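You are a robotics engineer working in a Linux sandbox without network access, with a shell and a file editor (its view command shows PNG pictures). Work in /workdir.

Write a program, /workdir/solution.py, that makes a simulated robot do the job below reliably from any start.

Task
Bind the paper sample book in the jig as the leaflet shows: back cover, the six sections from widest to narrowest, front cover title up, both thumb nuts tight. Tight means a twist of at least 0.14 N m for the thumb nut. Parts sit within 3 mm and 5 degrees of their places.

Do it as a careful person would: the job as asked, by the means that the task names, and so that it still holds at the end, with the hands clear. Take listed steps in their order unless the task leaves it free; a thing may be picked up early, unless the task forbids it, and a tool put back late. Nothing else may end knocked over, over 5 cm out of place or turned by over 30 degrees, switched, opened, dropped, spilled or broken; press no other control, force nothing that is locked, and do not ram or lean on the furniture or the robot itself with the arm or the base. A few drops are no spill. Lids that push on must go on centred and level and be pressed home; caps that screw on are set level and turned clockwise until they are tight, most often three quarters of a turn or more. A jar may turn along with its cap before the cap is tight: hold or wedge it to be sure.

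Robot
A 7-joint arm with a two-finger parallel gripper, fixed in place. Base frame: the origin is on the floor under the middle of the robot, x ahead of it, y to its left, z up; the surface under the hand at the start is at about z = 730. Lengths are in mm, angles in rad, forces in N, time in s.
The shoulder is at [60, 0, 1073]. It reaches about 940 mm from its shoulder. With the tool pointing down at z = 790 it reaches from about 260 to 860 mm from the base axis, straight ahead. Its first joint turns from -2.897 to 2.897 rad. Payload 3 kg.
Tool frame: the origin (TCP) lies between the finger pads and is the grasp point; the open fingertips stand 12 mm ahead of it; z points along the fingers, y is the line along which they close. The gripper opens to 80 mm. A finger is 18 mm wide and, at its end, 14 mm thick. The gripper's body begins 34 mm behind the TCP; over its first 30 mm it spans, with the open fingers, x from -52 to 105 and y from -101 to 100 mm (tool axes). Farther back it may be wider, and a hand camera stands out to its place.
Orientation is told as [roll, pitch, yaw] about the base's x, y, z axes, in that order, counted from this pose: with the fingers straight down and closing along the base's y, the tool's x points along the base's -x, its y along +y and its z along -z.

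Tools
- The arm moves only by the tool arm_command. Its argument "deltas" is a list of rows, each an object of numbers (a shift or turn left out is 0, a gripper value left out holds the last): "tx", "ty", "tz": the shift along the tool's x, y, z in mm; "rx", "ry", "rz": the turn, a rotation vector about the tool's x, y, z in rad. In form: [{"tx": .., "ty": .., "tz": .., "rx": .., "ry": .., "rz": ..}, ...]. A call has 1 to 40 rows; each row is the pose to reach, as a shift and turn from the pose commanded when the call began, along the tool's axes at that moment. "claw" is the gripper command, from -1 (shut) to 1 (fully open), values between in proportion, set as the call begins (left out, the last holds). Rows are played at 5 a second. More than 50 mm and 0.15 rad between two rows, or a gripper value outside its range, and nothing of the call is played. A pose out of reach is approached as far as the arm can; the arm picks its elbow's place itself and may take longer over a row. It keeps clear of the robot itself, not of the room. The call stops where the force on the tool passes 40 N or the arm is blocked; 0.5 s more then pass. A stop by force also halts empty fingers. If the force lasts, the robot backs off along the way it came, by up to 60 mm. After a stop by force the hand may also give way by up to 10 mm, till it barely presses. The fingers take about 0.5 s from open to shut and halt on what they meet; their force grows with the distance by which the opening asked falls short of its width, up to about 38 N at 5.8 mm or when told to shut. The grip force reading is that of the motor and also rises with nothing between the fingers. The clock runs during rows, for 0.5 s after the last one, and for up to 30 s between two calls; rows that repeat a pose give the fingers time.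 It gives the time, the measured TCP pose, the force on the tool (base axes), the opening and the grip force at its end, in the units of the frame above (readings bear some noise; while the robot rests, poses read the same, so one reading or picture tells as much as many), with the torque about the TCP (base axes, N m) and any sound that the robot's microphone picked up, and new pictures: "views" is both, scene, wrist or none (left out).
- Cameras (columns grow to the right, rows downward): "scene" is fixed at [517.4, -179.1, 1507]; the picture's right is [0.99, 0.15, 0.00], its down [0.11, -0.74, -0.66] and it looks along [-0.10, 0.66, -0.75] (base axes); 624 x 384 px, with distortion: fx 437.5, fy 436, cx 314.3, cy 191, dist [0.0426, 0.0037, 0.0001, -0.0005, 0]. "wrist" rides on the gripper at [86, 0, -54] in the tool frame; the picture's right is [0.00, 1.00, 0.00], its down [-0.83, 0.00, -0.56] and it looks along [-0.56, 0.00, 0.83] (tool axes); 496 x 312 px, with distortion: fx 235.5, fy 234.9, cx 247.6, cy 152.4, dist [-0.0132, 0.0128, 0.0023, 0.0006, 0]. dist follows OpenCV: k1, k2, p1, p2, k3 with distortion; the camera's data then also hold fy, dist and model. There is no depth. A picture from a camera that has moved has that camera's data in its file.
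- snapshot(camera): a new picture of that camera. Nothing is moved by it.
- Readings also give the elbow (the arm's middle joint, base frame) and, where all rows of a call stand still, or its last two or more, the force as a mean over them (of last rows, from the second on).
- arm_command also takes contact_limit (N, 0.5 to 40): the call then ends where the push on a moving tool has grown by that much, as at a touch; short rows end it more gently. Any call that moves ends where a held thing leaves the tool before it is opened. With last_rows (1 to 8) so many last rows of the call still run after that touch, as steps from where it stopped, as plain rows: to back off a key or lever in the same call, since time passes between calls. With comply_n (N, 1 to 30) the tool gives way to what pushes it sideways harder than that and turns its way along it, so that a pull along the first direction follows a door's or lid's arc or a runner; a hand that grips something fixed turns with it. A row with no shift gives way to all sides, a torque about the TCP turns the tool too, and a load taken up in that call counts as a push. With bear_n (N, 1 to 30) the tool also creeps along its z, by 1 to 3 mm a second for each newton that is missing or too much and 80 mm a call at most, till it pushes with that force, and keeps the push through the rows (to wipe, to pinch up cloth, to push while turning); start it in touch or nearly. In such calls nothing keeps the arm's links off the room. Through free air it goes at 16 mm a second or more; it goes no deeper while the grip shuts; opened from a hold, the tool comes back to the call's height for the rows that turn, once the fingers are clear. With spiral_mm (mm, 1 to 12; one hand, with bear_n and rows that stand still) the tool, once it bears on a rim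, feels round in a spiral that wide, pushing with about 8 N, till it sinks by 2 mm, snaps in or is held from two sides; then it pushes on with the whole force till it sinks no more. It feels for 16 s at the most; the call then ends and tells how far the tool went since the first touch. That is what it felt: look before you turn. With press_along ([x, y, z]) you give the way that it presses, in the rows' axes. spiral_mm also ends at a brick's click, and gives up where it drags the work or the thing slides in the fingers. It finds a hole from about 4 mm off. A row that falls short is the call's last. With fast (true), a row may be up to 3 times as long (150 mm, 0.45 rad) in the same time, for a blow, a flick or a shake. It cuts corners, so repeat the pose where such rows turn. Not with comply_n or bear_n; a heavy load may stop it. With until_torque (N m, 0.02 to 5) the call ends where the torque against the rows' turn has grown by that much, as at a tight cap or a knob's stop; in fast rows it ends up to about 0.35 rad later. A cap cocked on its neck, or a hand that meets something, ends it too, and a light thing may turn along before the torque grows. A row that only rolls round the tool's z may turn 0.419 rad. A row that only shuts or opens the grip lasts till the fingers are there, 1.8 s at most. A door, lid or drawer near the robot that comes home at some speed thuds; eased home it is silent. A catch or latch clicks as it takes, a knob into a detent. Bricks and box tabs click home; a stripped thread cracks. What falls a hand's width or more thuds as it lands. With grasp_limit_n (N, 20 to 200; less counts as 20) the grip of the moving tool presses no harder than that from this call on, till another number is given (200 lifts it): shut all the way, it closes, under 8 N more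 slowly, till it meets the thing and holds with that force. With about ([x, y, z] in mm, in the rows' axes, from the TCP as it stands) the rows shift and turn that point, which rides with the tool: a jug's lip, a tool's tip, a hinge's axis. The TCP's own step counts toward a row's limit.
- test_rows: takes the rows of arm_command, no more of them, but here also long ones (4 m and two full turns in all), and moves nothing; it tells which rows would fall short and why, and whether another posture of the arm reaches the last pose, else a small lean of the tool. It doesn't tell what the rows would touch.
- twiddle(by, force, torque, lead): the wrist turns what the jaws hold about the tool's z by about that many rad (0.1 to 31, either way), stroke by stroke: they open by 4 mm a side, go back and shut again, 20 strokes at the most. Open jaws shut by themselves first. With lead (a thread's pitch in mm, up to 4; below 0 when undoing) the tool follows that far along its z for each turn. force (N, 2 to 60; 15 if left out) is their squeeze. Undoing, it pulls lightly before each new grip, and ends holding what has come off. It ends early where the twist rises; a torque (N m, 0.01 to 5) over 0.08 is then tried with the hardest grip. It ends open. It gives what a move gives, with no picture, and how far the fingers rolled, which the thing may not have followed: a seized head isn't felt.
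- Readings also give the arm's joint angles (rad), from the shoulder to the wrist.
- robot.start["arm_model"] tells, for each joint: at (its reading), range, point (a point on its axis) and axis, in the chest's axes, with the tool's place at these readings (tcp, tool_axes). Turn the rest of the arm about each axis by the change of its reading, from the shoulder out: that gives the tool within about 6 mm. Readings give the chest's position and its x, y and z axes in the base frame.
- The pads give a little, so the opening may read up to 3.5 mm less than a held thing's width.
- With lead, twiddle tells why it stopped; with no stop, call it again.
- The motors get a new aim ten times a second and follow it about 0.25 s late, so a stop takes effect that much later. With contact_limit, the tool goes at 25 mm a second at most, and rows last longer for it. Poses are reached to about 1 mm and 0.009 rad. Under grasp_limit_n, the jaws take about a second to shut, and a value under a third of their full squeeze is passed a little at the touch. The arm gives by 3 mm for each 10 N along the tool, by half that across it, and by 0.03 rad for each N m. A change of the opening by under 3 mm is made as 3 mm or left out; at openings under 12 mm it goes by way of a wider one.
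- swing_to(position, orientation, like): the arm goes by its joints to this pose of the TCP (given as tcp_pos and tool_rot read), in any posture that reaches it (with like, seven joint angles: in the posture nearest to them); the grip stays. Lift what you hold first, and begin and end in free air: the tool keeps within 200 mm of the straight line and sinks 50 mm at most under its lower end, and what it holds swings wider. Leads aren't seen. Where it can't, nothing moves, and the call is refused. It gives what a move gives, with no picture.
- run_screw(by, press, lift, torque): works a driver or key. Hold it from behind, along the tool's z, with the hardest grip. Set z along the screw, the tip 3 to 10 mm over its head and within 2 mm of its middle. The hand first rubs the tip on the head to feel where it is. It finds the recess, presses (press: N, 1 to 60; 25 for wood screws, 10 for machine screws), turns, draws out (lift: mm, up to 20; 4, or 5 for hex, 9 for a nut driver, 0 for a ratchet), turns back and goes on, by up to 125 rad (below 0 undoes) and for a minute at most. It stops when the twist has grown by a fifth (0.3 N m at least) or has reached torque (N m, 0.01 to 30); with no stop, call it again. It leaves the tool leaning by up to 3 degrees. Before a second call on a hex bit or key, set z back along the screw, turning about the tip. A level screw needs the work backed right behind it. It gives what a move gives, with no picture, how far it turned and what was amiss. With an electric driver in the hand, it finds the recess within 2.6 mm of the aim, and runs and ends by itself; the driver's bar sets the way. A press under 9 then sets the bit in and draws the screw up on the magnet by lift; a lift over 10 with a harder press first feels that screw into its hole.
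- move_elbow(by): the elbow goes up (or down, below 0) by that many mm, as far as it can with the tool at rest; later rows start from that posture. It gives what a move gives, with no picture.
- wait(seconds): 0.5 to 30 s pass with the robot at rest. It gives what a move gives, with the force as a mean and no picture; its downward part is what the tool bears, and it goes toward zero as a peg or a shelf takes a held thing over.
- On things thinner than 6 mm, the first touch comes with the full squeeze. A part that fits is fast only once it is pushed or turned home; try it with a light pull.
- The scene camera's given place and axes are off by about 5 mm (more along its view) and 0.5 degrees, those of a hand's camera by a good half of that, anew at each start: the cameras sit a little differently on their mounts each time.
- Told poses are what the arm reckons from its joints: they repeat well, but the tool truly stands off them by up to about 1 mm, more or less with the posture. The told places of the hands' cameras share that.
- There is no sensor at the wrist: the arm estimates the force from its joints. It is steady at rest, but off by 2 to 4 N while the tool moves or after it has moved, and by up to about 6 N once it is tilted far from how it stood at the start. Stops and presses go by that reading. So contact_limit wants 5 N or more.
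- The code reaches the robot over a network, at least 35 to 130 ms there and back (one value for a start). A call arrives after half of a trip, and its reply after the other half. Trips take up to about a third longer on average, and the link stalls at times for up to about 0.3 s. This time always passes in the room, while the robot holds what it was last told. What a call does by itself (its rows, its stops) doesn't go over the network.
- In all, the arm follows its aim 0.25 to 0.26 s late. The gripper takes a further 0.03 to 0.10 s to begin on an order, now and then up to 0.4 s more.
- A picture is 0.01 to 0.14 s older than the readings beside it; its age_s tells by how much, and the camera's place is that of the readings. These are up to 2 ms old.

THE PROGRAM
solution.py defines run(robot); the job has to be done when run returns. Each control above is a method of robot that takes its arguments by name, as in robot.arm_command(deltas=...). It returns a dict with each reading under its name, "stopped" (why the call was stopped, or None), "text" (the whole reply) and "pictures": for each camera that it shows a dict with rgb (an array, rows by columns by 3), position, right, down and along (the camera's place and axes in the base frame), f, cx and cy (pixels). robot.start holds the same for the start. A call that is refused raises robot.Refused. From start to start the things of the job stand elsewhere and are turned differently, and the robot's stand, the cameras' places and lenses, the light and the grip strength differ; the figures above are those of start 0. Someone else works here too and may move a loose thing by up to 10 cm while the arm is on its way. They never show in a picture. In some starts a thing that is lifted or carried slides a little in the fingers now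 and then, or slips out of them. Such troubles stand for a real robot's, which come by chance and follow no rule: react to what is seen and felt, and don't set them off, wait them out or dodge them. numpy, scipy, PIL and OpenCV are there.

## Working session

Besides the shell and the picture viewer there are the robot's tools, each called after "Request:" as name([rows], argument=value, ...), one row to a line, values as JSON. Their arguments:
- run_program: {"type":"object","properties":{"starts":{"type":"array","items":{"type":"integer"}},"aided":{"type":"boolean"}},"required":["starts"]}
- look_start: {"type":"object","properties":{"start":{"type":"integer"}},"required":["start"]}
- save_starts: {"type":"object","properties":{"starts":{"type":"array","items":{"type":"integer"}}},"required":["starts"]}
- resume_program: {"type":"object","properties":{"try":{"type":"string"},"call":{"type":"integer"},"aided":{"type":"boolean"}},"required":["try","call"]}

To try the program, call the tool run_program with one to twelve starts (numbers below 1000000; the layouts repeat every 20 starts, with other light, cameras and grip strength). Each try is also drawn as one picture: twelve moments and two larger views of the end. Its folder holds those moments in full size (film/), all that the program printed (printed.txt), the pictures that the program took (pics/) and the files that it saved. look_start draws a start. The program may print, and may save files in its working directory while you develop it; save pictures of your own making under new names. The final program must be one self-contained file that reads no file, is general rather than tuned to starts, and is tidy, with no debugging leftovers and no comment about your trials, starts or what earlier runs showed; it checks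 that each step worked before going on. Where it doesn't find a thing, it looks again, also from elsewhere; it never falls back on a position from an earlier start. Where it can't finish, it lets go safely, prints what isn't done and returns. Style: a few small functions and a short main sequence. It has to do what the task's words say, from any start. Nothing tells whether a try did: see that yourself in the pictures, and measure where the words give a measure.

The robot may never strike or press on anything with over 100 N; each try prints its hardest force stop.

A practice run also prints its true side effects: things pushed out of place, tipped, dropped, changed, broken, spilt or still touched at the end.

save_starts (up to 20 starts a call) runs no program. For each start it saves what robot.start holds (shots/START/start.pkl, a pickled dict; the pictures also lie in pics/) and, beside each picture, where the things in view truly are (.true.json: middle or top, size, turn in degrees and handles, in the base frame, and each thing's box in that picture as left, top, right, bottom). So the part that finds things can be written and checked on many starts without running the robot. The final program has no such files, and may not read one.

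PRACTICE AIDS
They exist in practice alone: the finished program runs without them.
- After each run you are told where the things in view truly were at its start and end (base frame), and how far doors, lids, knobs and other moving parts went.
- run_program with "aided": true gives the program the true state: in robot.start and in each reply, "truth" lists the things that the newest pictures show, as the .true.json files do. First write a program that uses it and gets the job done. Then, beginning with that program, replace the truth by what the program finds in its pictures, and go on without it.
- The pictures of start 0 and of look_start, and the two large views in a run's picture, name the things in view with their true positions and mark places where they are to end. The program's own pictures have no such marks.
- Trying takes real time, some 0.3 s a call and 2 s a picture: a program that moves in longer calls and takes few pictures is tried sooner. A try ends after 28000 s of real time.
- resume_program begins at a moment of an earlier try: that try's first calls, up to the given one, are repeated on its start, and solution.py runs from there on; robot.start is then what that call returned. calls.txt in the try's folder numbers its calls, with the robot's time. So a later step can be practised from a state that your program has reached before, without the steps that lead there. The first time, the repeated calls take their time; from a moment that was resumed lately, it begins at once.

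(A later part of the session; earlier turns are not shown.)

```bash
cd /workdir/runs; for s in 33 25 35; do echo == $s; grep -nE "DROP|STOP|ELBOW|!!|draw|set_down|holds.*False|choose_grasp .*\[|feel_in \[" 014_start$s/trace.txt | grep -vE "choose_grasp.*\[0\. +(0\.|3\.14) +0\. *\]" | cut -c1-170; tail -1 014_start$s/trace.txt | cut -c1-100; done
```

```text
== 33
9:[9 12s 0.5m] ELBOW [1.536, 0.67, -0.536, 1.883, 0.503, 0.726, 1.241] -> [1.122, 0.585, -0.098, 1.904, 0.084, 0.66, 1.503] [171.8, 214.8, 1291.0]
11:[22 25s 1.1m] ELBOW [0.579, 0.663, 0.51, 1.883, -0.482, 0.719, -1.246] -> [0.724, 0.62, 0.353, 1.894, -0.332, 0.684, -1.335] [226.1, 184.9, 1284.9]
13:[29 33s 1.4m] ELBOW [0.433, 0.689, 0.642, 1.913, -0.599, 0.744, -2.768] -> [0.717, 0.592, 0.337, 1.937, -0.302, 0.665, -2.946] [223.9, 179.1, 1291.9]
25:[41 50s 2.1m]   -> choose_grasp back cover [0 0 0]
31:[50 64s 2.7m] ELBOW [1.082, 0.705, 0.508, 1.808, -0.466, 0.757, -0.354] -> [1.171, 0.672, 0.408, 1.82, -0.38, 0.724, -0.401] [130.0, 249.1, 1273.0]
32:[51 65s 2.8m] DROP back cover left 166 [199.32 603.26 817.69 r0.13 p-0.11 y-91.10]
33:[53 69s 2.9m]   !! in lay the back cover slipped out of the fingers
39:[59 74s 3.2m]   -> holds back cover False seat [0.00 0.00 0.00 r0.00 p0.00 y0.00]
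46:[63 77s 3.3m]   -> choose_grasp back cover [0.  0.  0.3]
51:[71 89s 3.9m] set_down
53:[73 92s 4.0m] ELBOW [0.887, 0.7, 0.368, 1.742, 0.094, 1.002, -0.171] -> [1.133, 0.667, 0.086, 1.73, 0.305, 1.031, -0.3] [164.1, 238.1, 1271.1]
54:[76 99s 4.4m] STOP arm_command stopped in row 14: the force on the tool changed by as much as was asked; the commanded pose now lies on the r [71.5, 650.8, 763.7] [-0.
56:[77 100s 4.5m] STOP arm_command stopped in row 3: the force on the tool changed by as much as was asked; the commanded pose now lies on the ro [71.5, 651.1, 763.7] [-0
65:[84 107s 4.9m]   -> choose_grasp back cover [0 0 0]
96:[110 140s 6.5m]   -> choose_grasp blue section [0 0 0]
112:[131 169s 7.9m] STOP arm_command stopped in row 20: the force on the tool changed by as much as was asked; the commanded pose now lies on the r [375.7, 543.7, 797.8] 
139:[154 196s 9.3m] draw yellow section
142:[160 211s 9.9m] STOP arm_command stopped in row 14: the force on the tool changed by as much as was asked; the commanded pose now lies on the r [143.1, 697.1, 770.0] 
144:[161 212s 10.0m] STOP arm_command stopped in row 4: the force on the tool changed by as much as was asked; the commanded pose now lies on the ro [143.1, 696.8, 770.0]
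147:[163 215s 10.2m] draw red section
151:[169 224s 10.6m] STOP arm_command stopped in row 12: the force on the tool changed by as much as was asked; the commanded pose now lies on the r [203.8, 739.8, 770.0]
153:[170 226s 10.7m] STOP arm_command stopped in row 7: the force on the tool changed by as much as was asked; the commanded pose now lies on the ro [203.6, 739.8, 770.0]
156:[172 229s 11.0m] draw green section
160:[178 237s 11.3m] STOP arm_command stopped in row 13: the force on the tool changed by as much as was asked; the commanded pose now lies on the r [266.3, 783.5, 770.3]
162:[179 238s 11.4m] STOP arm_command stopped in row 4: the force on the tool changed by as much as was asked; the commanded pose now lies on the ro [266.2, 783.4, 770.3]
171:[187 250s 12.0m]   -> choose_grasp green section [0 0 0]
202:[214 286s 14.0m]   -> choose_grasp yellow section [0 0 0]
207:[223 300s 14.6m] DROP yellow section left 0 [356.62 551.32 811.52 r-0.09 p-0.10 y-134.46]
208:[225 303s 14.7m]   !! in lay the yellow section slipped out of the fingers
214:[231 308s 14.9m]   -> holds yellow section False seat [0.18 -0.02 0.00 r0.00 p0.00 y0.13]
221:[235 310s 15.0m]   -> choose_grasp yellow section [0 0 0]
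252:[262 342s 16.9m]   -> choose_grasp orange section [0 0 0]
257:[270 356s 17.4m] DROP orange section left 294 [489.45 246.83 818.67 r-0.01 p0.12 y-37.67]
258:[272 359s 17.6m]   !! in lay the orange section slipped out of the fingers
264:[278 366s 17.9m]   -> holds orange section False seat [0.18 -0.02 0.00 r0.00 p0.00 y0.13]
271:[282 371s 18.1m]   -> choose_grasp orange section [0 0 0]
295:[305 403s 19.9m] ELBOW [1.566, 0.67, -0.559, 1.897, 0.522, 0.728, 0.038] -> [1.222, 0.585, -0.192, 1.916, 0.176, 0.66, 0.255] [158.0, 222.1, 1292.1]
306:[314 410s 20.2m]   -> choose_grasp pink section [0 0 0]
311:[323 426s 21.0m] DROP pink section left 11 [395.74 529.21 812.46 r0.22 p-0.36 y-134.67]
312:[325 429s 21.2m]   !! in lay the pink section slipped out of the fingers
318:[331 434s 21.4m]   -> holds pink section False seat [0.18 -0.02 0.00 r0.00 p0.00 y0.13]
325:[335 436s 21.5m] draw pink section
328:[342 450s 22.1m] STOP arm_command stopped in row 13: the force on the tool changed by as much as was asked; the commanded pose now lies on the r [422.5, 494.3, 748.1]
330:[343 452s 22.2m] STOP arm_command stopped in row 5: the force on the tool changed by as much as was asked; the commanded pose now lies on the ro [422.4, 494.3, 748.3]
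337:[351 462s 22.7m]   -> choose_grasp pink section [50.    3.14  0.3 ]
340:[357 470s 23.0m] STOP arm_command stopped in row 7: the force on the tool changed by as much as was asked; the commanded pose now lies on the ro [480.4, 507.7, 744.3]
342:[358 471s 23.1m] STOP arm_command stopped in row 1: the force on the tool changed by as much as was asked; the commanded pose now lies on the ro [480.4, 507.8, 744.3]
346:[359 472s 23.2m] set_down
347:[363 483s 23.8m] STOP arm_command stopped in row 13: the force on the tool changed by as much as was asked; the commanded pose now lies on the r [586.0, 458.0, 763.4]
349:[364 484s 23.9m] STOP arm_command stopped in row 4: the force on the tool changed by as much as was asked; the commanded pose now lies on the ro [586.0, 458.3, 763.3]
356:[371 492s 24.3m] draw pink section
359:[377 508s 25.0m] STOP arm_command stopped in row 14: the force on the tool changed by as much as was asked; the commanded pose now lies on the r [628.5, 429.2, 770.2]
361:[378 510s 25.2m] STOP arm_command stopped in row 6: the force on the tool changed by as much as was asked; the commanded pose now lies on the ro [628.5, 429.2, 770.2]
369:[386 523s 25.8m]   -> choose_grasp pink section [0 0 0]
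405:[429 567s 28.4m]   -> choose_grasp red section [0 0 0]
435:[456 601s 30.3m]   -> choose_grasp front cover [0 0 0]
469:[492 647s 33.1m] DROP thumb nut left 35 [427.99 518.21 811.81 r0.12 p-0.17 y-50.91]
495:[528 691s 36.0m] STOP arm_command stopped in row 20: the force on the tool changed by as much as was asked; the commanded pose now lies on the r [417.6, 552.8, 809.0]
497:[529 693s 36.4m] STOP arm_command stopped in row 7: the force on the tool changed by as much as was asked; the commanded pose now lies on the ro [417.6, 552.8, 809.0]
[574 761s 41.3m] let_go
== 25
9:[21 25s 1.0m] ELBOW [0.428, 0.677, 0.627, 1.922, -0.583, 0.737, -1.183] -> [0.702, 0.588, 0.335, 1.943, -0.302, 0.663, -1.354] [225.9, 176.0, 1293.1]
11:[28 32s 1.3m] ELBOW [0.401, 0.649, 0.627, 1.969, -0.578, 0.709, -2.768] -> [0.733, 0.552, 0.279, 1.993, -0.25, 0.63, -2.978] [218.1, 173.0, 1301.1]
24:[40 50s 2.2m]   -> choose_grasp back cover [0 0 0]
29:[48 65s 2.8m] STOP arm_command stopped in row 4: the held thing left the tool; the commanded pose is now the measured one [130.4, 600.0, 822.3] [0.2, 1.1, 0.4] 0.0
31:[48 65s 2.8m]   !! in lay the back cover slipped out of the fingers
35:[50 67s 2.9m] ELBOW [0.97, 0.609, 0.487, 1.993, -0.461, 0.642, -0.602] -> [1.108, 0.572, 0.344, 2.004, -0.321, 0.613, -0.691] [140.0, 223.9, 1296.9]
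38:[55 72s 3.1m]   -> holds back cover False seat [0.00 0.00 0.00 r0.00 p0.00 y0.00]
47:[59 76s 3.3m]   -> choose_grasp back cover [0 0 0]
79:[86 111s 5.1m]   -> choose_grasp blue section [0 0 0]
84:[95 126s 5.7m] DROP blue section left 164 [525.56 390.71 816.34 r-0.63 p-0.09 y-36.72]
85:[97 128s 5.8m]   !! in lay the blue section slipped out of the fingers
91:[103 133s 6.0m]   -> holds blue section False seat [-0.30 -0.02 0.00 r0.00 p0.00 y-0.10]
98:[107 138s 6.3m]   -> choose_grasp blue section [0 0 0]
118:[130 171s 7.8m] STOP arm_command stopped in row 7: the force on the tool changed by as much as was asked; the commanded pose now lies on the ro [390.8, 530.8, 762.4] 
135:[139 186s 8.8m] STOP arm_command stopped in row 7: the force on the tool changed by as much as was asked; the commanded pose now lies on the ro [391.2, 530.2, 762.8] 
137:[140 188s 8.9m] STOP arm_command stopped in row 5: the force on the tool changed by as much as was asked; the commanded pose now lies on the ro [391.1, 529.7, 762.9] 
152:[152 202s 9.7m] STOP arm_command stopped in row 21: the force on the tool changed by as much as was asked; the commanded pose now lies on the r [390.7, 531.2, 799.1] 
158:[156 209s 10.2m] STOP arm_command stopped in row 7: the force on the tool changed by as much as was asked; the commanded pose now lies on the ro [391.2, 530.7, 763.0]
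160:[157 211s 10.3m] STOP arm_command stopped in row 6: the force on the tool changed by as much as was asked; the commanded pose now lies on the ro [391.3, 530.9, 762.9]
164:[158 214s 10.5m]   !! in lay the blue section won't go in
166:[158 214s 10.5m] set_down
167:[162 221s 10.9m] STOP arm_command stopped in row 13: the force on the tool changed by as much as was asked; the commanded pose now lies on the r [579.3, 337.8, 760.6]
169:[163 222s 11.0m] STOP arm_command stopped in row 3: the force on the tool changed by as much as was asked; the commanded pose now lies on the ro [579.7, 337.8, 760.6]
176:[170 228s 11.3m]   -> holds blue section False seat [-0.30 -0.02 0.00 r0.00 p0.00 y-0.10]
184:[174 234s 11.5m]   -> choose_grasp blue section [0 0 0]
227:[216 284s 14.1m] draw yellow section
230:[222 299s 14.8m] STOP arm_command stopped in row 13: the force on the tool changed by as much as was asked; the commanded pose now lies on the r [190.7, 660.7, 770.2]
232:[223 301s 14.9m] STOP arm_command stopped in row 5: the force on the tool changed by as much as was asked; the commanded pose now lies on the ro [190.6, 660.8, 770.2]
235:[225 303s 15.0m] draw red section
239:[231 311s 15.4m] STOP arm_command stopped in row 10: the force on the tool changed by as much as was asked; the commanded pose now lies on the r [242.5, 712.5, 770.1]
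241:[232 312s 15.5m] STOP arm_command stopped in row 4: the force on the tool changed by as much as was asked; the commanded pose now lies on the ro [242.6, 713.2, 770.0]
244:[234 315s 15.6m] draw green section
248:[240 323s 16.0m] STOP arm_command stopped in row 12: the force on the tool changed by as much as was asked; the commanded pose now lies on the r [296.9, 766.6, 770.0]
250:[241 324s 16.2m] STOP arm_command stopped in row 5: the force on the tool changed by as much as was asked; the commanded pose now lies on the ro [296.8, 766.7, 770.0]
262:[253 342s 17.1m] draw red section
265:[259 358s 17.6m] STOP arm_command stopped in row 12: the force on the tool changed by as much as was asked; the commanded pose now lies on the r [229.3, 698.9, 770.0]
267:[260 360s 17.8m] STOP arm_command stopped in row 5: the force on the tool changed by as much as was asked; the commanded pose now lies on the ro [229.7, 698.9, 770.0]
276:[268 371s 18.3m]   -> choose_grasp green section [0 0 0]
306:[296 406s 20.2m] draw yellow section
309:[302 421s 20.7m] STOP arm_command stopped in row 12: the force on the tool changed by as much as was asked; the commanded pose now lies on the r [179.8, 649.1, 770.0]
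311:[303 422s 20.8m] STOP arm_command stopped in row 4: the force on the tool changed by as much as was asked; the commanded pose now lies on the ro [179.7, 649.0, 770.0]
319:[311 433s 21.4m]   -> choose_grasp yellow section [0 0 0]
352:[342 471s 23.4m]   -> choose_grasp orange section [0 0 0]
383:[370 509s 25.4m]   -> choose_grasp pink section [0 0 0]
413:[400 545s 27.4m]   -> choose_grasp red section [0 0 0]
442:[427 580s 29.7m]   -> choose_grasp front cover [0 0 0]
456:[443 604s 31.4m] STOP arm_command stopped in row 20: the force on the tool changed by as much as was asked; the commanded pose now lies on the r [398.5, 539.6, 799.1]
471:[456 618s 32.4m]   -> choose_grasp thumb nut [0.  5.5 0. ]
476:[465 630s 33.0m] DROP thumb nut left 189 [452.52 387.06 814.19 r-0.04 p0.21 y-46.48]
488:[485 650s 33.9m]   -> choose_grasp thumb nut [0.  5.5 0. ]
499:[500 672s 35.6m] STOP arm_command stopped in row 20: the force on the tool changed by as much as was asked; the commanded pose now lies on the r [367.1, 566.2, 809.4]
501:[501 674s 36.0m] STOP arm_command stopped in row 7: the force on the tool changed by as much as was asked; the commanded pose now lies on the ro [367.1, 566.1, 809.4]
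[546 746s 41.0m] let_go
== 35
9:[27 29s 1.2m] ELBOW [0.536, 0.674, 0.532, 1.876, -0.499, 0.723, -2.827] -> [0.632, 0.641, 0.428, 1.885, -0.394, 0.696, -2.889] [241.0, 175.1, 1282.0]
13:[32 34s 1.4m] ELBOW [0.616, 0.646, 0.445, 1.878, -0.403, 0.714, -2.885] -> [0.773, 0.609, 0.279, 1.887, -0.248, 0.684, -2.983] [220.1, 188.0, 1286.9]
24:[40 48s 2.1m]   -> choose_grasp back cover [0 0 0]
29:[49 66s 2.9m] DROP back cover left 81 [289.65 597.52 818.26 r0.24 p-0.19 y-11.15]
30:[51 70s 3.0m]   !! in lay the back cover slipped out of the fingers
34:[53 72s 3.1m] ELBOW [0.604, 0.698, 0.555, 1.841, -0.515, 0.752, -1.745] -> [0.976, 0.611, 0.154, 1.862, -0.133, 0.681, -1.981] [189.0, 212.1, 1285.2]
39:[58 76s 3.3m]   -> holds back cover False seat [0.00 0.00 0.00 r0.00 p0.00 y0.00]
48:[62 82s 3.6m]   -> choose_grasp back cover [0 0 0]
85:[106 129s 5.9m]   -> choose_grasp blue section [0 0 0]
90:[114 143s 6.5m] DROP blue section left 229 [576.92 417.70 820.53 r-0.13 p-0.08 y-40.14]
91:[116 146s 6.7m]   !! in lay the blue section slipped out of the fingers
97:[122 152s 6.9m]   -> holds blue section False seat [0.15 -0.04 0.00 r0.00 p0.00 y-0.18]
106:[126 158s 7.2m]   -> choose_grasp blue section [0 0 0]
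145:[162 205s 9.4m] draw yellow section
148:[168 219s 10.1m] STOP arm_command stopped in row 13: the force on the tool changed by as much as was asked; the commanded pose now lies on the r [194.6, 720.5, 770.3]
150:[169 221s 10.2m] STOP arm_command stopped in row 4: the force on the tool changed by as much as was asked; the commanded pose now lies on the ro [194.6, 720.4, 770.3]
153:[171 225s 10.5m] draw red section
157:[177 233s 10.8m] STOP arm_command stopped in row 13: the force on the tool changed by as much as was asked; the commanded pose now lies on the r [258.1, 758.9, 770.5]
159:[178 235s 11.0m] STOP arm_command stopped in row 5: the force on the tool changed by as much as was asked; the commanded pose now lies on the ro [257.9, 758.7, 770.5]
162:[180 239s 11.3m] draw green section
166:[186 247s 11.6m] STOP arm_command stopped in row 13: the force on the tool changed by as much as was asked; the commanded pose now lies on the r [323.6, 796.7, 770.3]
168:[187 249s 11.8m] STOP arm_command stopped in row 6: the force on the tool changed by as much as was asked; the commanded pose now lies on the ro [323.6, 796.8, 770.3]
177:[195 262s 12.4m]   -> choose_grasp green section [0 0 0]
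182:[204 276s 13.1m] DROP green section left 114 [316.44 666.44 815.87 r0.13 p0.11 y-25.14]
183:[206 280s 13.2m]   !! in lay the green section slipped out of the fingers
189:[212 285s 13.5m]   -> holds green section False seat [0.15 -0.04 0.00 r0.00 p0.00 y-0.18]
196:[216 290s 13.7m]   -> choose_grasp green section [0 0 0]
199:[222 302s 14.2m] STOP arm_command stopped in row 8: the force on the tool changed by as much as was asked; the commanded pose now lies on the ro [318.6, 665.0, 753.9]
247:[259 346s 16.9m]   -> choose_grasp yellow section [0 0 0]
269:[279 374s 18.4m] ELBOW [0.616, 0.688, 0.459, 1.819, -0.429, 0.735, -2.11] -> [0.754, 0.649, 0.307, 1.827, -0.281, 0.707, -2.201] [227.9, 192.2, 1276.9]
280:[288 383s 18.8m]   -> choose_grasp orange section [0 0 0]
296:[306 407s 20.2m] STOP arm_command stopped in row 21: the force on the tool changed by as much as was asked; the commanded pose now lies on the r [385.9, 560.9, 797.8]
314:[321 423s 21.0m]   -> choose_grasp pink section [0 0 0]
319:[330 438s 21.8m] DROP pink section left 27 [414.34 551.02 813.41 r-0.16 p0.21 y9.42]
320:[332 441s 21.9m]   !! in lay the pink section slipped out of the fingers
326:[338 446s 22.1m]   -> holds pink section False seat [0.15 -0.04 0.00 r0.00 p0.00 y-0.18]
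333:[342 452s 22.4m]   -> choose_grasp pink section [0.  0.  0.3]
338:[348 465s 23.1m] set_down
339:[352 473s 23.6m] STOP arm_command stopped in row 14: the force on the tool changed by as much as was asked; the commanded pose now lies on the r [627.3, 481.0, 763.2]
341:[353 475s 23.7m] STOP arm_command stopped in row 4: the force on the tool changed by as much as was asked; the commanded pose now lies on the ro [627.2, 481.0, 763.1]
347:[360 483s 24.0m] draw pink section
350:[366 498s 24.6m] STOP arm_command stopped in row 14: the force on the tool changed by as much as was asked; the commanded pose now lies on the r [632.0, 480.1, 770.3]
352:[367 500s 24.7m] STOP arm_command stopped in row 6: the force on the tool changed by as much as was asked; the commanded pose now lies on the ro [631.9, 480.2, 770.3]
357:[371 504s 24.9m] ELBOW [0.319, 0.85, 0.318, 1.733, -0.841, 0.033, -2.693] -> [0.391, 0.827, 0.253, 1.765, -0.614, -0.005, -2.866] [317.1, 128.0, 1227.9]
362:[376 513s 25.4m]   -> choose_grasp pink section [0 0 0]
380:[402 543s 27.2m] STOP arm_command stopped in row 21: the force on the tool changed by as much as was asked; the commanded pose now lies on the r [383.7, 562.2, 797.9]
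398:[417 558s 28.2m]   -> choose_grasp red section [0 0 0]
403:[426 572s 28.9m] DROP red section left 129 [271.76 659.02 816.73 r0.02 p-0.01 y-28.09]
404:[428 575s 29.0m]   !! in lay the red section slipped out of the fingers
410:[434 581s 29.3m]   -> holds red section False seat [0.15 -0.04 0.00 r0.00 p0.00 y-0.18]
417:[438 586s 29.5m]   -> choose_grasp red section [0 0 0]
452:[477 631s 32.1m]   -> choose_grasp front cover [0 0 0]
466:[490 651s 33.4m] STOP arm_command stopped in row 9: the force on the tool changed by as much as was asked; the commanded pose now lies on the ro [382.6, 566.3, 807.0]
481:[503 667s 34.4m]   -> choose_grasp thumb nut [0.  5.5 0. ]
486:[511 678s 34.9m] DROP thumb nut left 120 [251.32 641.54 813.93 r0.00 p-0.00 y-16.63]
500:[531 698s 35.9m]   -> choose_grasp thumb nut [0.  5.5 0. ]
513:[545 718s 37.5m] STOP arm_command stopped in row 19: the force on the tool changed by as much as was asked; the commanded pose now lies on the r [342.5, 561.4, 808.8]
515:[546 720s 37.9m] STOP arm_command stopped in row 7: the force on the tool changed by as much as was asked; the commanded pose now lies on the ro [342.4, 561.3, 808.8]
523:[552 745s 40.5m] ELBOW [0.607, 0.721, 0.546, 1.738, -0.478, 0.822, -2.053] -> [1.014, 0.634, 0.086, 1.756, -0.063, 0.757, -2.3] [188.1, 219.0, 1279.0]
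[608 808s 43.2m] let_go
```

```bash
cd /workdir/runs; sed -n 12,200p 014_start37/trace.txt | grep -v "find \|take \|let_go" | cut -c1-170 | head -110
```

```text
[31 33s 1.4m]   fit jig [366.56 438.91 743.98 r-0.10 p-0.08 y12.43] d [ 5.06  1.09 -0.02 -0.1  -0.08  0.04] [0.96]
[31 33s 1.4m] overview 0.2 -0.2
[35 43s 1.7m] EXTRA move_elbow {'out of reach, approached as far as the arm can': 'row 1'}
[35 43s 1.7m] ELBOW [0.609, -0.745, 0.689, 2.864, 0.689, 0.74, -0.48] -> [0.956, -0.634, 0.305, 2.896, 0.3, 0.621, -0.208] [-31.9, -87.2, 1374.1]
[37 44s 1.8m]   -> overview 0.2 -0.2 [519.70 563.74 730.00 r0.00 p0.00 y-44.60]
[37 44s 1.8m]   -> calibrate [-2.39 1.74 4.30 r-0.24 p-0.05 y0.03]
[37 44s 1.8m] lay back cover
[41 49s 2.0m]   recognise back cover  0.79 [130.26 517.87 748.75 r-0.07 p0.04 y-44.31]
[41 49s 2.1m]   recognise back cover tumbled 0.77 [130.24 518.11 748.32 r-0.68 p0.04 y-44.18]
[41 49s 2.1m]   recognise yellow section  0.91 [189.98 579.17 748.27 r0.01 p-0.01 y-44.20]
[41 49s 2.1m]   recognise red section  0.98 [241.54 631.59 748.71 r-0.01 p-0.04 y-44.19]
[41 49s 2.1m] choose_grasp back cover
[41 49s 2.1m]   -> choose_grasp back cover [0 0 0]
[41 49s 2.1m] pick back cover
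[45 58s 2.4m]   fit back cover [130.01 517.93 748.79 r-0.04 p0.03 y-44.29] d [-0.22 -0.13  0.03  0.03 -0.01  0.02] [0.88 0.69]
[47 62s 2.5m]   -> lower 14 2 left -0.3 z 760.3
[48 63s 2.6m]   -> close_on back cover 57.1 [0.47 0.00 -11.51 r-0.27 p0.14 y-179.96]
[50 66s 2.8m] EXTRA move_elbow {'out of reach, approached as far as the arm can': 'row 1'}
[50 66s 2.8m] ELBOW [0.808, 0.433, 0.586, 2.295, -0.483, 0.529, -0.593] -> [1.025, 0.384, 0.382, 2.307, -0.307, 0.494, -0.716] [132.0, 178.0, 1336.9]
[51 67s 2.8m] DROP back cover left 97 [248.38 478.45 818.29 r-0.15 p0.03 y-16.15]
[53 72s 3.0m]   !! in lay the back cover slipped out of the fingers
[54 73s 3.1m] holds back cover
[57 76s 3.2m]     TRUE back cover (250.0, 477.0, 775.0) -14.0 0
[59 77s 3.2m]   fit jig [366.59 438.92 743.90 r0.00 p0.01 y12.38] d [ 0.04 -0.   -0.1   0.    0.01 -0.05] [0.87]
[59 77s 3.2m]   fit back cover [366.70 438.12 744.68 r-0.51 p-0.01 y12.40] d [-0.07 -0.8   0.68 -0.51 -0.01  0.02] [0.37 0.04]
[59 77s 3.2m]   -> holds back cover False seat [0.00 0.00 0.00 r0.00 p0.00 y0.00]
[59 77s 3.2m] lay back cover
[63 82s 3.5m]   recognise back cover  0.79 [248.95 476.79 748.79 r-0.05 p0.02 y-13.98]
[63 82s 3.5m]   recognise back cover tumbled 0.79 [248.95 476.79 748.74 r-0.44 p0.14 y-13.81]
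[63 82s 3.5m]   recognise yellow section  0.84 [189.27 578.06 748.77 r0.00 p-0.11 y-44.25]
[63 82s 3.5m]   recognise red section  0.82 [241.04 630.18 749.13 r-0.00 p-0.04 y-44.29]
[63 82s 3.5m] choose_grasp back cover
[63 82s 3.5m]   -> choose_grasp back cover [0 0 0]
[63 82s 3.5m] pick back cover
[67 93s 3.9m]   fit back cover [249.11 477.46 748.62 r-0.07 p0.00 y-13.94] d [-0.01  0.68 -0.17 -0.02 -0.02  0.04] [0.82 0.82]
[69 96s 4.1m] STOP arm_command stopped in row 8: the force on the tool changed by as much as was asked; the commanded pose now lies on the ro [248.9, 477.6, 764.3] [-0.5,
[69 96s 4.1m]    joints [0.723, 0.564, 0.4, 2.279, -0.585, 0.394, -1.286]
[70 98s 4.2m] STOP arm_command stopped in row 3: the force on the tool changed by as much as was asked; the commanded pose now lies on the ro [249.1, 477.9, 764.3] [0.6, 
[70 98s 4.2m]    joints [0.721, 0.564, 0.4, 2.279, -0.585, 0.394, -1.286]
[70 98s 4.2m]   -> lower 14 2 left 4.6 z 764.3
[70 98s 4.2m]   !! in pick the fingers can't get down beside the back cover
[70 98s 4.2m]   !! in lay the fingers can't get down beside the back cover
[71 98s 4.3m] holds back cover
[76 103s 4.5m] EXTRA move_elbow {'out of reach, approached as far as the arm can': 'row 1'}
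[76 103s 4.5m] ELBOW [0.386, 0.471, 0.625, 2.18, -0.468, 0.625, -2.009] -> [0.532, 0.429, 0.478, 2.189, -0.344, 0.597, -2.093] [210.8, 133.0, 1330.0]
[79 105s 4.6m]   fit jig [366.63 439.13 744.19 r-0.00 p-0.02 y12.37] d [ 0.09  0.2   0.19 -0.   -0.02 -0.01] [0.83]
[79 105s 4.6m]   fit back cover [367.00 438.30 745.16 r-0.24 p-0.07 y12.46] d [ 0.18 -0.89  1.16 -0.24 -0.07  0.1 ] [0.33 0.03]
[79 105s 4.6m]   -> holds back cover False seat [0.00 0.00 0.00 r0.00 p0.00 y0.00]
[79 105s 4.6m] lay back cover
[85 112s 4.9m]   recognise back cover  0.84 [249.17 477.06 748.58 r-0.02 p0.00 y-14.01]
[85 112s 5.0m]   recognise yellow section  0.86 [189.55 578.32 748.69 r0.01 p-0.01 y-44.26]
[85 112s 5.0m]   recognise red section  0.93 [241.12 630.61 749.00 r-0.01 p-0.01 y-44.29]
[85 112s 5.0m] choose_grasp back cover
[85 112s 5.0m]   -> choose_grasp back cover [25  0  0]
[85 112s 5.0m] pick back cover
[89 120s 5.3m]   fit back cover [249.07 477.29 748.81 r-0.06 p-0.01 y-13.94] d [-0.15  0.19  0.24 -0.04 -0.02  0.07] [0.8  0.79]
[91 124s 5.4m] STOP arm_command stopped in row 7: the force on the tool changed by as much as was asked; the commanded pose now lies on the ro [273.8, 472.0, 767.4] [-0.3
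[91 124s 5.4m]    joints [0.695, 0.555, 0.382, 2.276, -0.539, 0.387, -1.374]
[92 125s 5.5m] STOP arm_command stopped in row 3: the force on the tool changed by as much as was asked; the commanded pose now lies on the ro [273.7, 471.7, 767.5] [-0.1
[92 125s 5.5m]    joints [0.695, 0.555, 0.384, 2.276, -0.538, 0.393, -1.374]
[92 125s 5.5m]   -> lower 14 2 left 6.7 z 767.5
[92 125s 5.5m]   !! in pick the fingers can't get down beside the back cover
[92 125s 5.5m]   !! in lay the fingers can't get down beside the back cover
[93 126s 5.6m] holds back cover
[97 130s 5.7m] EXTRA move_elbow {'out of reach, approached as far as the arm can': 'row 1'}
[97 130s 5.7m] ELBOW [0.414, 0.463, 0.599, 2.176, -0.445, 0.627, -2.026] -> [0.56, 0.424, 0.452, 2.187, -0.328, 0.599, -2.1] [207.9, 135.0, 1331.1]
[99 131s 5.8m]   fit jig [366.67 438.89 744.15 r-0.00 p-0.02 y12.33] d [-0.02 -0.25  0.15 -0.   -0.02 -0.04] [0.83]
[99 131s 5.8m]   fit back cover [367.65 439.08 742.82 r0.06 p-0.12 y12.38] d [ 1.   -0.02 -1.18  0.06 -0.12  0.05] [0.4  0.06]
[99 131s 5.8m]   -> holds back cover False seat [0.00 0.00 0.00 r0.00 p0.00 y0.00]
[99 131s 5.8m] lay back cover
[103 136s 6.1m]   recognise back cover  0.81 [249.10 476.87 748.81 r-0.03 p0.02 y-14.01]
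[103 136s 6.1m]   recognise yellow section  0.86 [189.55 578.49 748.81 r0.00 p-0.04 y-44.27]
[103 136s 6.1m]   recognise red section  0.94 [241.03 630.72 749.13 r-0.01 p-0.04 y-44.39]
[103 136s 6.1m] choose_grasp back cover
[103 136s 6.1m]   -> choose_grasp back cover [-25.     3.14   0.3 ]
[103 136s 6.1m] pick back cover
[106 143s 6.4m]   fit back cover [249.19 477.29 748.76 r-0.09 p0.12 y-13.99] d [-0.02  0.43 -0.05 -0.06  0.1   0.03] [0.83 0.78]
[108 147s 6.5m]   -> lower 14 2 left 2.3 z 763.9
[109 148s 6.6m]   -> close_on back cover 57.1 [23.93 0.00 -7.46 r-0.22 p-17.19 y-0.14]
[109 148s 6.6m] set_down
[113 160s 7.4m] STOP arm_command stopped in row 12: the force on the tool changed by as much as was asked; the commanded pose now lies on the r [269.3, 473.0, 765.5] [-1.
[113 160s 7.4m]    joints [0.887, 0.539, 0.265, 2.239, -0.974, 0.518, -0.901]
[114 161s 7.5m] STOP arm_command stopped in row 3: the force on the tool changed by as much as was asked; the commanded pose now lies on the ro [269.7, 472.8, 765.0] [-2.
[114 161s 7.5m]    joints [0.894, 0.541, 0.26, 2.238, -0.981, 0.525, -0.892]
[114 161s 7.5m]   -> lower 32 2 left 14.5 z 765.0
[119 168s 7.8m]     TRUE back cover (249.0, 477.0, 775.0) 167.0 0
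[119 168s 7.8m]     TRUE yellow paper section (191.0, 578.0, 752.0) -46.0 0
[119 168s 7.8m]     TRUE thumb nut (266.0, 520.0, 745.0) -34.0 0
[121 169s 7.8m]   recognise back cover  0.73 [248.61 477.33 748.45 r0.08 p-0.04 y166.64]
[121 169s 7.9m]   recognise back cover tumbled 0.74 [248.65 477.47 748.14 r0.27 p-0.07 y166.67]
[121 169s 7.9m]   recognise yellow section  0.83 [190.24 577.89 748.58 r0.01 p0.01 y-45.70]
[121 169s 7.9m]   recognise red section  0.92 [240.80 630.95 748.93 r-0.01 p0.01 y-44.29]
[121 169s 7.9m] choose_grasp back cover
[121 169s 7.9m]   -> choose_grasp back cover [0.   3.14 0.  ]
[121 169s 7.9m] pick back cover
[125 179s 8.3m]   fit back cover [248.59 477.13 748.67 r0.04 p-0.04 y166.74] d [-0.03  0.2   0.22 -0.04  0.    0.09] [0.85 0.8 ]
[127 183s 8.5m] STOP arm_command stopped in row 8: the force on the tool changed by as much as was asked; the commanded pose now lies on the ro [248.3, 477.0, 764.1] [0.7
[127 183s 8.5m]    joints [0.733, 0.559, 0.387, 2.288, -0.564, 0.38, -1.311]
[128 184s 8.6m] STOP arm_command stopped in row 3: the force on the tool changed by as much as was asked; the commanded pose now lies on the ro [248.4, 477.3, 764.1] [0.3
[128 184s 8.6m]    joints [0.731, 0.56, 0.391, 2.286, -0.562, 0.384, -1.314]
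[128 184s 8.6m]   -> lower 14 2 left 4.1 z 764.1
[128 184s 8.6m]   !! in pick the fingers can't get down beside the back cover
[128 184s 8.6m]   !! in lay the fingers can't get down beside the back cover
[129 185s 8.7m] holds back cover
[134 190s 8.9m] EXTRA move_elbow {'out of reach, approached as far as the arm can': 'row 1'}
[134 190s 8.9m] ELBOW [0.407, 0.464, 0.606, 2.178, -0.457, 0.625, -2.016] -> [0.55, 0.426, 0.464, 2.187, -0.342, 0.599, -2.094] [209.0, 135.0, 1330.1]
[137 192s 9.0m]   fit jig [366.65 438.99 744.19 r-0.00 p-0.02 y12.36] d [ 0.    0.1   0.19 -0.   -0.02  0.04] [0.87]
[137 192s 9.0m]   fit back cover [367.91 439.31 742.99 r0.06 p-0.05 y12.31] d [ 1.31  0.04 -1.01  0.06 -0.05 -0.05] [0.44 0.05]
[137 192s 9.0m]   -> holds back cover False seat [0.00 0.00 0.00 r0.00 p0.00 y0.00]
[137 192s 9.0m] lay back cover
```

```bash
cd /workdir/runs; sed -n '92,200p' 014_start25/trace.txt | grep -v "find \|take \|let_go\|joints" | sed 's/arm_command stopped in row/row/; s/: the force on the tool changed by as much as was asked; the commanded pose now lies on the[a-z ]*//' | cut -c1-170
```

```text
[103 133s 6.0m] lay blue section
[107 138s 6.2m]   recognise blue section  0.60 [529.62 392.94 738.59 r-0.01 p-0.06 y-29.31]
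[107 138s 6.3m]   recognise blue section tumbled 0.92 [525.70 390.42 746.28 r-6.21 p-10.37 y-36.84]
[107 138s 6.3m] choose_grasp blue section
[107 138s 6.3m]   -> choose_grasp blue section [0 0 0]
[107 138s 6.3m] pick blue section
[111 146s 6.5m]   fit blue section [524.39 391.05 746.11 r-6.15 p-10.13 y-36.88] d [-1.44 -0.29  0.06  0.06  0.24 -0.01] [0.82 0.75]
[113 150s 6.7m]   -> lower 14 2 left 1.4 z 757.4
[114 151s 6.8m]   -> close_on blue section 55.2 [0.07 0.00 -10.88 r0.03 p-0.10 y179.93]
[116 154s 6.9m] align jig
[117 154s 6.9m]     TRUE blue paper section (392.0, 528.0, 815.0) -32.0 6
[117 154s 6.9m]   fit blue section [392.33 528.50 811.60 r3.72 p0.56 y-31.57] d [ 0.44  0.45 -0.21  3.69  0.55  0.26] [0.8  0.67]
[117 154s 6.9m]   fit jig [390.95 528.00 743.90 r0.00 p0.01 y-31.62] d [-0.38  0.35 -0.1   0.    0.01  0.02] [1.]
[122 158s 7.1m]     TRUE blue paper section (391.0, 528.0, 803.0) -32.0 2
[122 158s 7.1m]   fit blue section [390.56 527.96 799.58 r1.78 p-0.39 y-31.87] d [ 0.45 -0.53 -0.41  1.67 -0.44 -0.21] [0.98 0.94]
[122 158s 7.1m]   fit jig [390.88 527.80 743.88 r0.00 p0.01 y-31.66] d [ 0.04 -0.2  -0.12  0.    0.01 -0.04] [1.]
[126 161s 7.3m]   fit blue section [390.69 528.66 799.75 r0.51 p-0.26 y-31.97] d [-0.18 -0.65 -0.46  0.23  0.02 -0.09] [0.98 1.  ]
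[126 161s 7.3m]   fit jig [390.83 527.67 743.88 r0.00 p0.01 y-31.63] d [ 0.03 -0.14 -0.12  0.    0.01  0.03] [0.99]
[126 161s 7.3m]   -> align jig grip [-0.65 0.66 -12.06 r5.61 p0.04 y179.87]
[126 161s 7.3m] sink 748.0
[127 166s 7.6m]   -> lower 16 left 0.0 z 795.7
[128 166s 7.6m]     TRUE blue paper section (391.0, 529.0, 787.0) -32.0 1
[128 166s 7.6m]   fit blue section [391.26 528.84 784.18 r0.58 p-0.30 y-31.88] d [ 0.25  0.73  0.42  0.18 -0.15  0.03] [0.98 0.6 ]
[129 169s 7.7m]   -> lower 32.2 3 left 0.1 z 763.6
[130 171s 7.8m] STOP row 7[390.8, 530.8, 762.4] [-1.0, 0.7, 1.5] 55.2
[131 172s 8.0m]   -> lower 3.7 0.6 left 2.3 z 762.2
[131 172s 8.0m]   -> sink 748.0 False
[132 175s 8.1m] align jig
[133 175s 8.1m]     TRUE blue paper section (391.0, 530.0, 806.0) -32.0 1
[133 175s 8.1m]   fit blue section [391.43 529.61 802.77 r0.59 p-0.24 y-31.95] d [-0.1  -0.09  0.1   0.01  0.12 -0.01] [0.98 1.  ]
[133 175s 8.1m]   fit jig [390.89 527.79 743.90 r0.00 p0.01 y-31.61] d [-0.01  0.13 -0.1   0.    0.01  0.02] [0.99]
[135 176s 8.2m]     TRUE blue paper section (391.0, 529.0, 803.0) -32.0 0
[135 176s 8.2m]   fit blue section [391.22 528.71 799.26 r-0.07 p0.10 y-31.96] d [-0.21  0.17 -0.32 -0.08 -0.01 -0.07] [0.99 1.  ]
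[135 176s 8.2m]   fit jig [390.96 527.92 743.82 r0.00 p0.02 y-31.63] d [-0.01  0.15 -0.18  0.    0.02 -0.02] [0.99]
[135 176s 8.2m]   -> align jig grip [-0.59 -0.14 -11.78 r5.72 p0.01 y179.82]
[135 176s 8.2m] sink 748.0
[136 181s 8.5m]   -> lower 16 left -0.4 z 794.6
[137 181s 8.5m]     TRUE blue paper section (392.0, 529.0, 786.0) -32.0 0
[137 181s 8.5m]   fit blue section [391.48 528.03 783.27 r-0.01 p0.10 y-31.89] d [ 0.3  -0.38  0.41  0.06 -0.01  0.07] [0.97 0.71]
[138 184s 8.7m]   -> lower 31.1 3 left 0.3 z 763.8
[139 186s 8.8m] STOP row 7[391.2, 530.2, 762.8] [-0.7, 0.2, 1.7] 55.2
[140 188s 8.9m] STOP row 5[391.1, 529.7, 762.9] [0.3, 0.2, 3.1] 55.2
[140 188s 8.9m]   -> lower 3.9 0.6 left 3.0 z 762.9
[140 188s 8.9m]   -> sink 748.0 False
[141 191s 9.1m] align jig
[142 191s 9.1m]     TRUE blue paper section (392.0, 528.0, 808.0) -32.0 0
[142 191s 9.1m]   fit blue section [391.72 528.18 804.37 r-0.05 p-0.18 y-31.95] d [-0.03  0.45 -0.    0.07 -0.05 -0.06] [0.98 1.  ]
[142 191s 9.1m]   fit jig [391.04 527.86 743.90 r0.00 p0.01 y-31.64] d [ 0.1  -0.   -0.1   0.    0.01 -0.02] [1.]
[147 194s 9.3m]     TRUE blue paper section (391.0, 529.0, 803.0) -32.0 0
[147 194s 9.3m]   fit blue section [390.97 529.41 799.55 r-0.04 p-0.17 y-31.94] d [ 0.01  0.02 -0.22 -0.11  0.07  0.07] [0.98 1.  ]
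[147 194s 9.3m]   fit jig [390.98 528.01 743.86 r0.00 p0.01 y-31.65] d [-0.13  0.1  -0.14  0.    0.01 -0.  ] [0.99]
[151 197s 9.5m]   fit blue section [391.27 529.00 800.82 r-0.17 p0.12 y-31.91] d [-0.06  0.08  1.08  0.16 -0.11  0.03] [0.98 1.  ]
[151 197s 9.5m]   fit jig [391.09 527.79 744.00 r0.00 p-0.00 y-31.63] d [ 0.21 -0.13  0.    0.   -0.    0.01] [0.99]
[151 197s 9.5m]   -> align jig grip [-0.82 -0.18 -10.51 r5.90 p-0.10 y179.91]
[151 197s 9.5m] sink 748.0
[152 202s 9.7m] STOP row 21[390.7, 531.2, 799.1] [-1.0, 1.7, 0.6] 55.2
[153 204s 9.8m]   -> lower 16 left -0.2 z 795.1
[154 204s 9.9m]     TRUE blue paper section (391.0, 529.0, 787.0) -32.0 0
[154 204s 9.9m]   fit blue section [390.42 528.99 783.82 r0.10 p-0.04 y-31.81] d [ 0.06 -0.57 -0.8   0.21 -0.15  0.05] [0.96 0.56]
[155 207s 10.0m]   -> lower 31.6 3 left 0.4 z 763.9
[156 209s 10.2m] STOP row 7[391.2, 530.7, 763.0] [-0.4, 0.3, 2.1] 55.2
[157 211s 10.3m] STOP row 6[391.3, 530.9, 762.9] [-0.3, 0.1, 1.3] 55.2
[157 211s 10.3m]   -> lower 4.0 0.6 left 3.0 z 762.9
[157 211s 10.3m]   -> sink 748.0 False
[158 214s 10.5m]   !! in lay the blue section won't go in
[158 214s 10.5m] set_down
[162 221s 10.9m] STOP row 13[579.3, 337.8, 760.6] [1.0, 1.0, -0.4] 55.2
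[163 222s 11.0m] STOP row 3[579.7, 337.8, 760.6] [0.9, 0.6, -0.1] 55.2
[163 222s 11.0m]   -> lower 32 2 left 13.5 z 760.6
[164 223s 11.0m] holds blue section
[168 227s 11.2m]     TRUE blue paper section (580.0, 337.0, 752.0) -38.0 0
[170 228s 11.3m]   fit jig [391.20 527.65 743.98 r-0.01 p0.00 y-31.67] d [ 0.17 -0.07 -0.02 -0.01  0.   -0.04] [0.95]
[170 228s 11.3m]   fit blue section [392.46 526.39 746.61 r-0.15 p0.06 y-31.67] d [ 1.73 -1.41 -1.39 -0.15  0.06 -0.  ] [0.52 0.17]
[170 228s 11.3m]   -> holds blue section False seat [-0.30 -0.02 0.00 r0.00 p0.00 y-0.10]
[170 228s 11.3m] lay blue section
[174 234s 11.5m]   recognise blue section  0.86 [579.65 335.77 748.88 r-0.03 p-0.00 y-38.21]
[174 234s 11.5m]   recognise pink section  0.96 [628.40 396.79 748.92 r-0.02 p-0.03 y-38.26]
[174 234s 11.5m]   recognise front cover  0.95 [531.94 274.39 748.68 r-0.01 p-0.03 y-38.24]
[174 234s 11.5m] choose_grasp blue section
[174 234s 11.5m]   -> choose_grasp blue section [0 0 0]
[174 234s 11.5m] pick blue section
[178 241s 11.8m]   fit blue section [579.02 336.80 748.20 r-0.13 p-0.12 y-38.23] d [-1.13  0.43 -0.68 -0.1  -0.12 -0.02] [1.   0.69]
[180 245s 12.0m]   -> lower 14 2 left 0.2 z 759.3
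[181 246s 12.0m]   -> close_on blue section 55.2 [0.27 0.00 -11.20 r-0.01 p-0.24 y179.68]
[183 250s 12.3m] align jig
[184 250s 12.3m]     TRUE blue paper section (392.0, 529.0, 815.0) -32.0 0
[184 250s 12.3m]   fit blue section [392.36 529.09 812.20 r0.47 p0.18 y-31.93] d [ 0.52 -0.28  0.6   0.2   0.3  -0.  ] [0.99 1.  ]
[184 250s 12.3m]   fit jig [390.76 528.02 743.90 r0.00 p0.01 y-31.64] d [-0.57  0.08 -0.1   0.    0.01  0.03] [1.]
[186 251s 12.4m]     TRUE blue paper section (391.0, 529.0, 803.0) -32.0 0
[186 251s 12.4m]   fit blue section [390.82 529.03 799.55 r0.12 p0.02 y-31.89] d [ 0.1  -0.17 -0.25  0.05 -0.16  0.04] [0.99 1.  ]
[186 251s 12.4m]   fit jig [390.98 527.63 743.83 r-0.00 p0.02 y-31.64] d [ 0.4  -0.21 -0.17 -0.    0.02 -0.  ] [0.99]
[188 252s 12.4m]   fit blue section [391.64 529.09 799.46 r-0.36 p-0.10 y-31.89] d [-0.05  0.39  0.21  0.03  0.   -0.  ] [0.99 1.  ]
[188 252s 12.4m]   fit jig [390.85 527.90 743.85 r-0.00 p0.01 y-31.60] d [-0.26  0.16 -0.15 -0.    0.01  0.05] [0.99]
[193 255s 12.6m]   fit blue section [390.83 528.62 799.92 r-0.13 p0.01 y-31.52] d [ 0.05 -0.14 -0.44 -0.11 -0.01 -0.03] [0.99 1.  ]
[193 255s 12.6m]   fit jig [390.98 527.66 743.88 r-0.00 p0.01 y-31.55] d [ 0.24 -0.13 -0.12 -0.    0.01  0.04] [0.99]
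[193 255s 12.6m]   -> align jig grip [-0.33 0.20 -11.08 r0.16 p-0.10 y179.68]
```

```bash
cd /workdir/runs; for s in 33 25 35; do echo == $s; grep -n "TRUE thumb" 014_start$s/trace.txt | cut -c1-120; done; ls 014_start33 014_start33/film
```

```text
== 33
2:[0 0s 0.0m]     TRUE thumb nut (470.0, 378.0, 745.0) -38.0 0
471:[498 656s 33.5m]     TRUE thumb nut (430.0, 518.0, 740.0) 39.0 90
488:[522 682s 34.8m]     TRUE thumb nut (418.0, 553.0, 819.0) -91.0 0
491:[527 686s 35.2m]     TRUE thumb nut (419.0, 552.0, 806.0) -91.0 0
502:[534 713s 39.2m]     TRUE thumb nut (418.0, 553.0, 800.0) 12.0 0
503:[534 713s 39.2m]     TRUE thumb nut (430.0, 518.0, 740.0) 39.0 90
== 25
2:[0 0s 0.0m]     TRUE thumb nut (470.0, 352.0, 745.0) -38.0 0
== 35
2:[0 0s 0.0m]     TRUE thumb nut (472.0, 460.0, 745.0) -147.0 0
36:[56 75s 3.2m]     TRUE thumb nut (253.0, 642.0, 746.0) -59.0 4
424:[449 603s 30.5m]     TRUE thumb nut (251.0, 641.0, 745.0) -50.0 0
488:[517 685s 35.2m]     TRUE thumb nut (312.0, 592.0, 740.0) 22.0 90
489:[517 685s 35.2m]     TRUE thumb nut (472.0, 460.0, 745.0) -147.0 0
506:[541 712s 36.6m]     TRUE thumb nut (344.0, 561.0, 819.0) -89.0 0
509:[544 714s 36.8m]     TRUE thumb nut (343.0, 561.0, 807.0) -89.0 0
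520:[551 743s 40.5m]     TRUE thumb nut (312.0, 592.0, 740.0) 22.0 90
521:[551 743s 40.5m]     TRUE thumb nut (343.0, 561.0, 800.0) 10.0 0
014_start33:
calls.txt
film
film.png
fits.pkl
pics
printed.txt
solution.py
trace.txt
views.pkl

014_start33/film:
00_0s.png
01_37s.png
02_61s.png
03_100s.png
04_140s.png
05_179s.png
06_254s.png
07_321s.png
08_440s.png
09_611s.png
10_679s.png
11_763s.png
```

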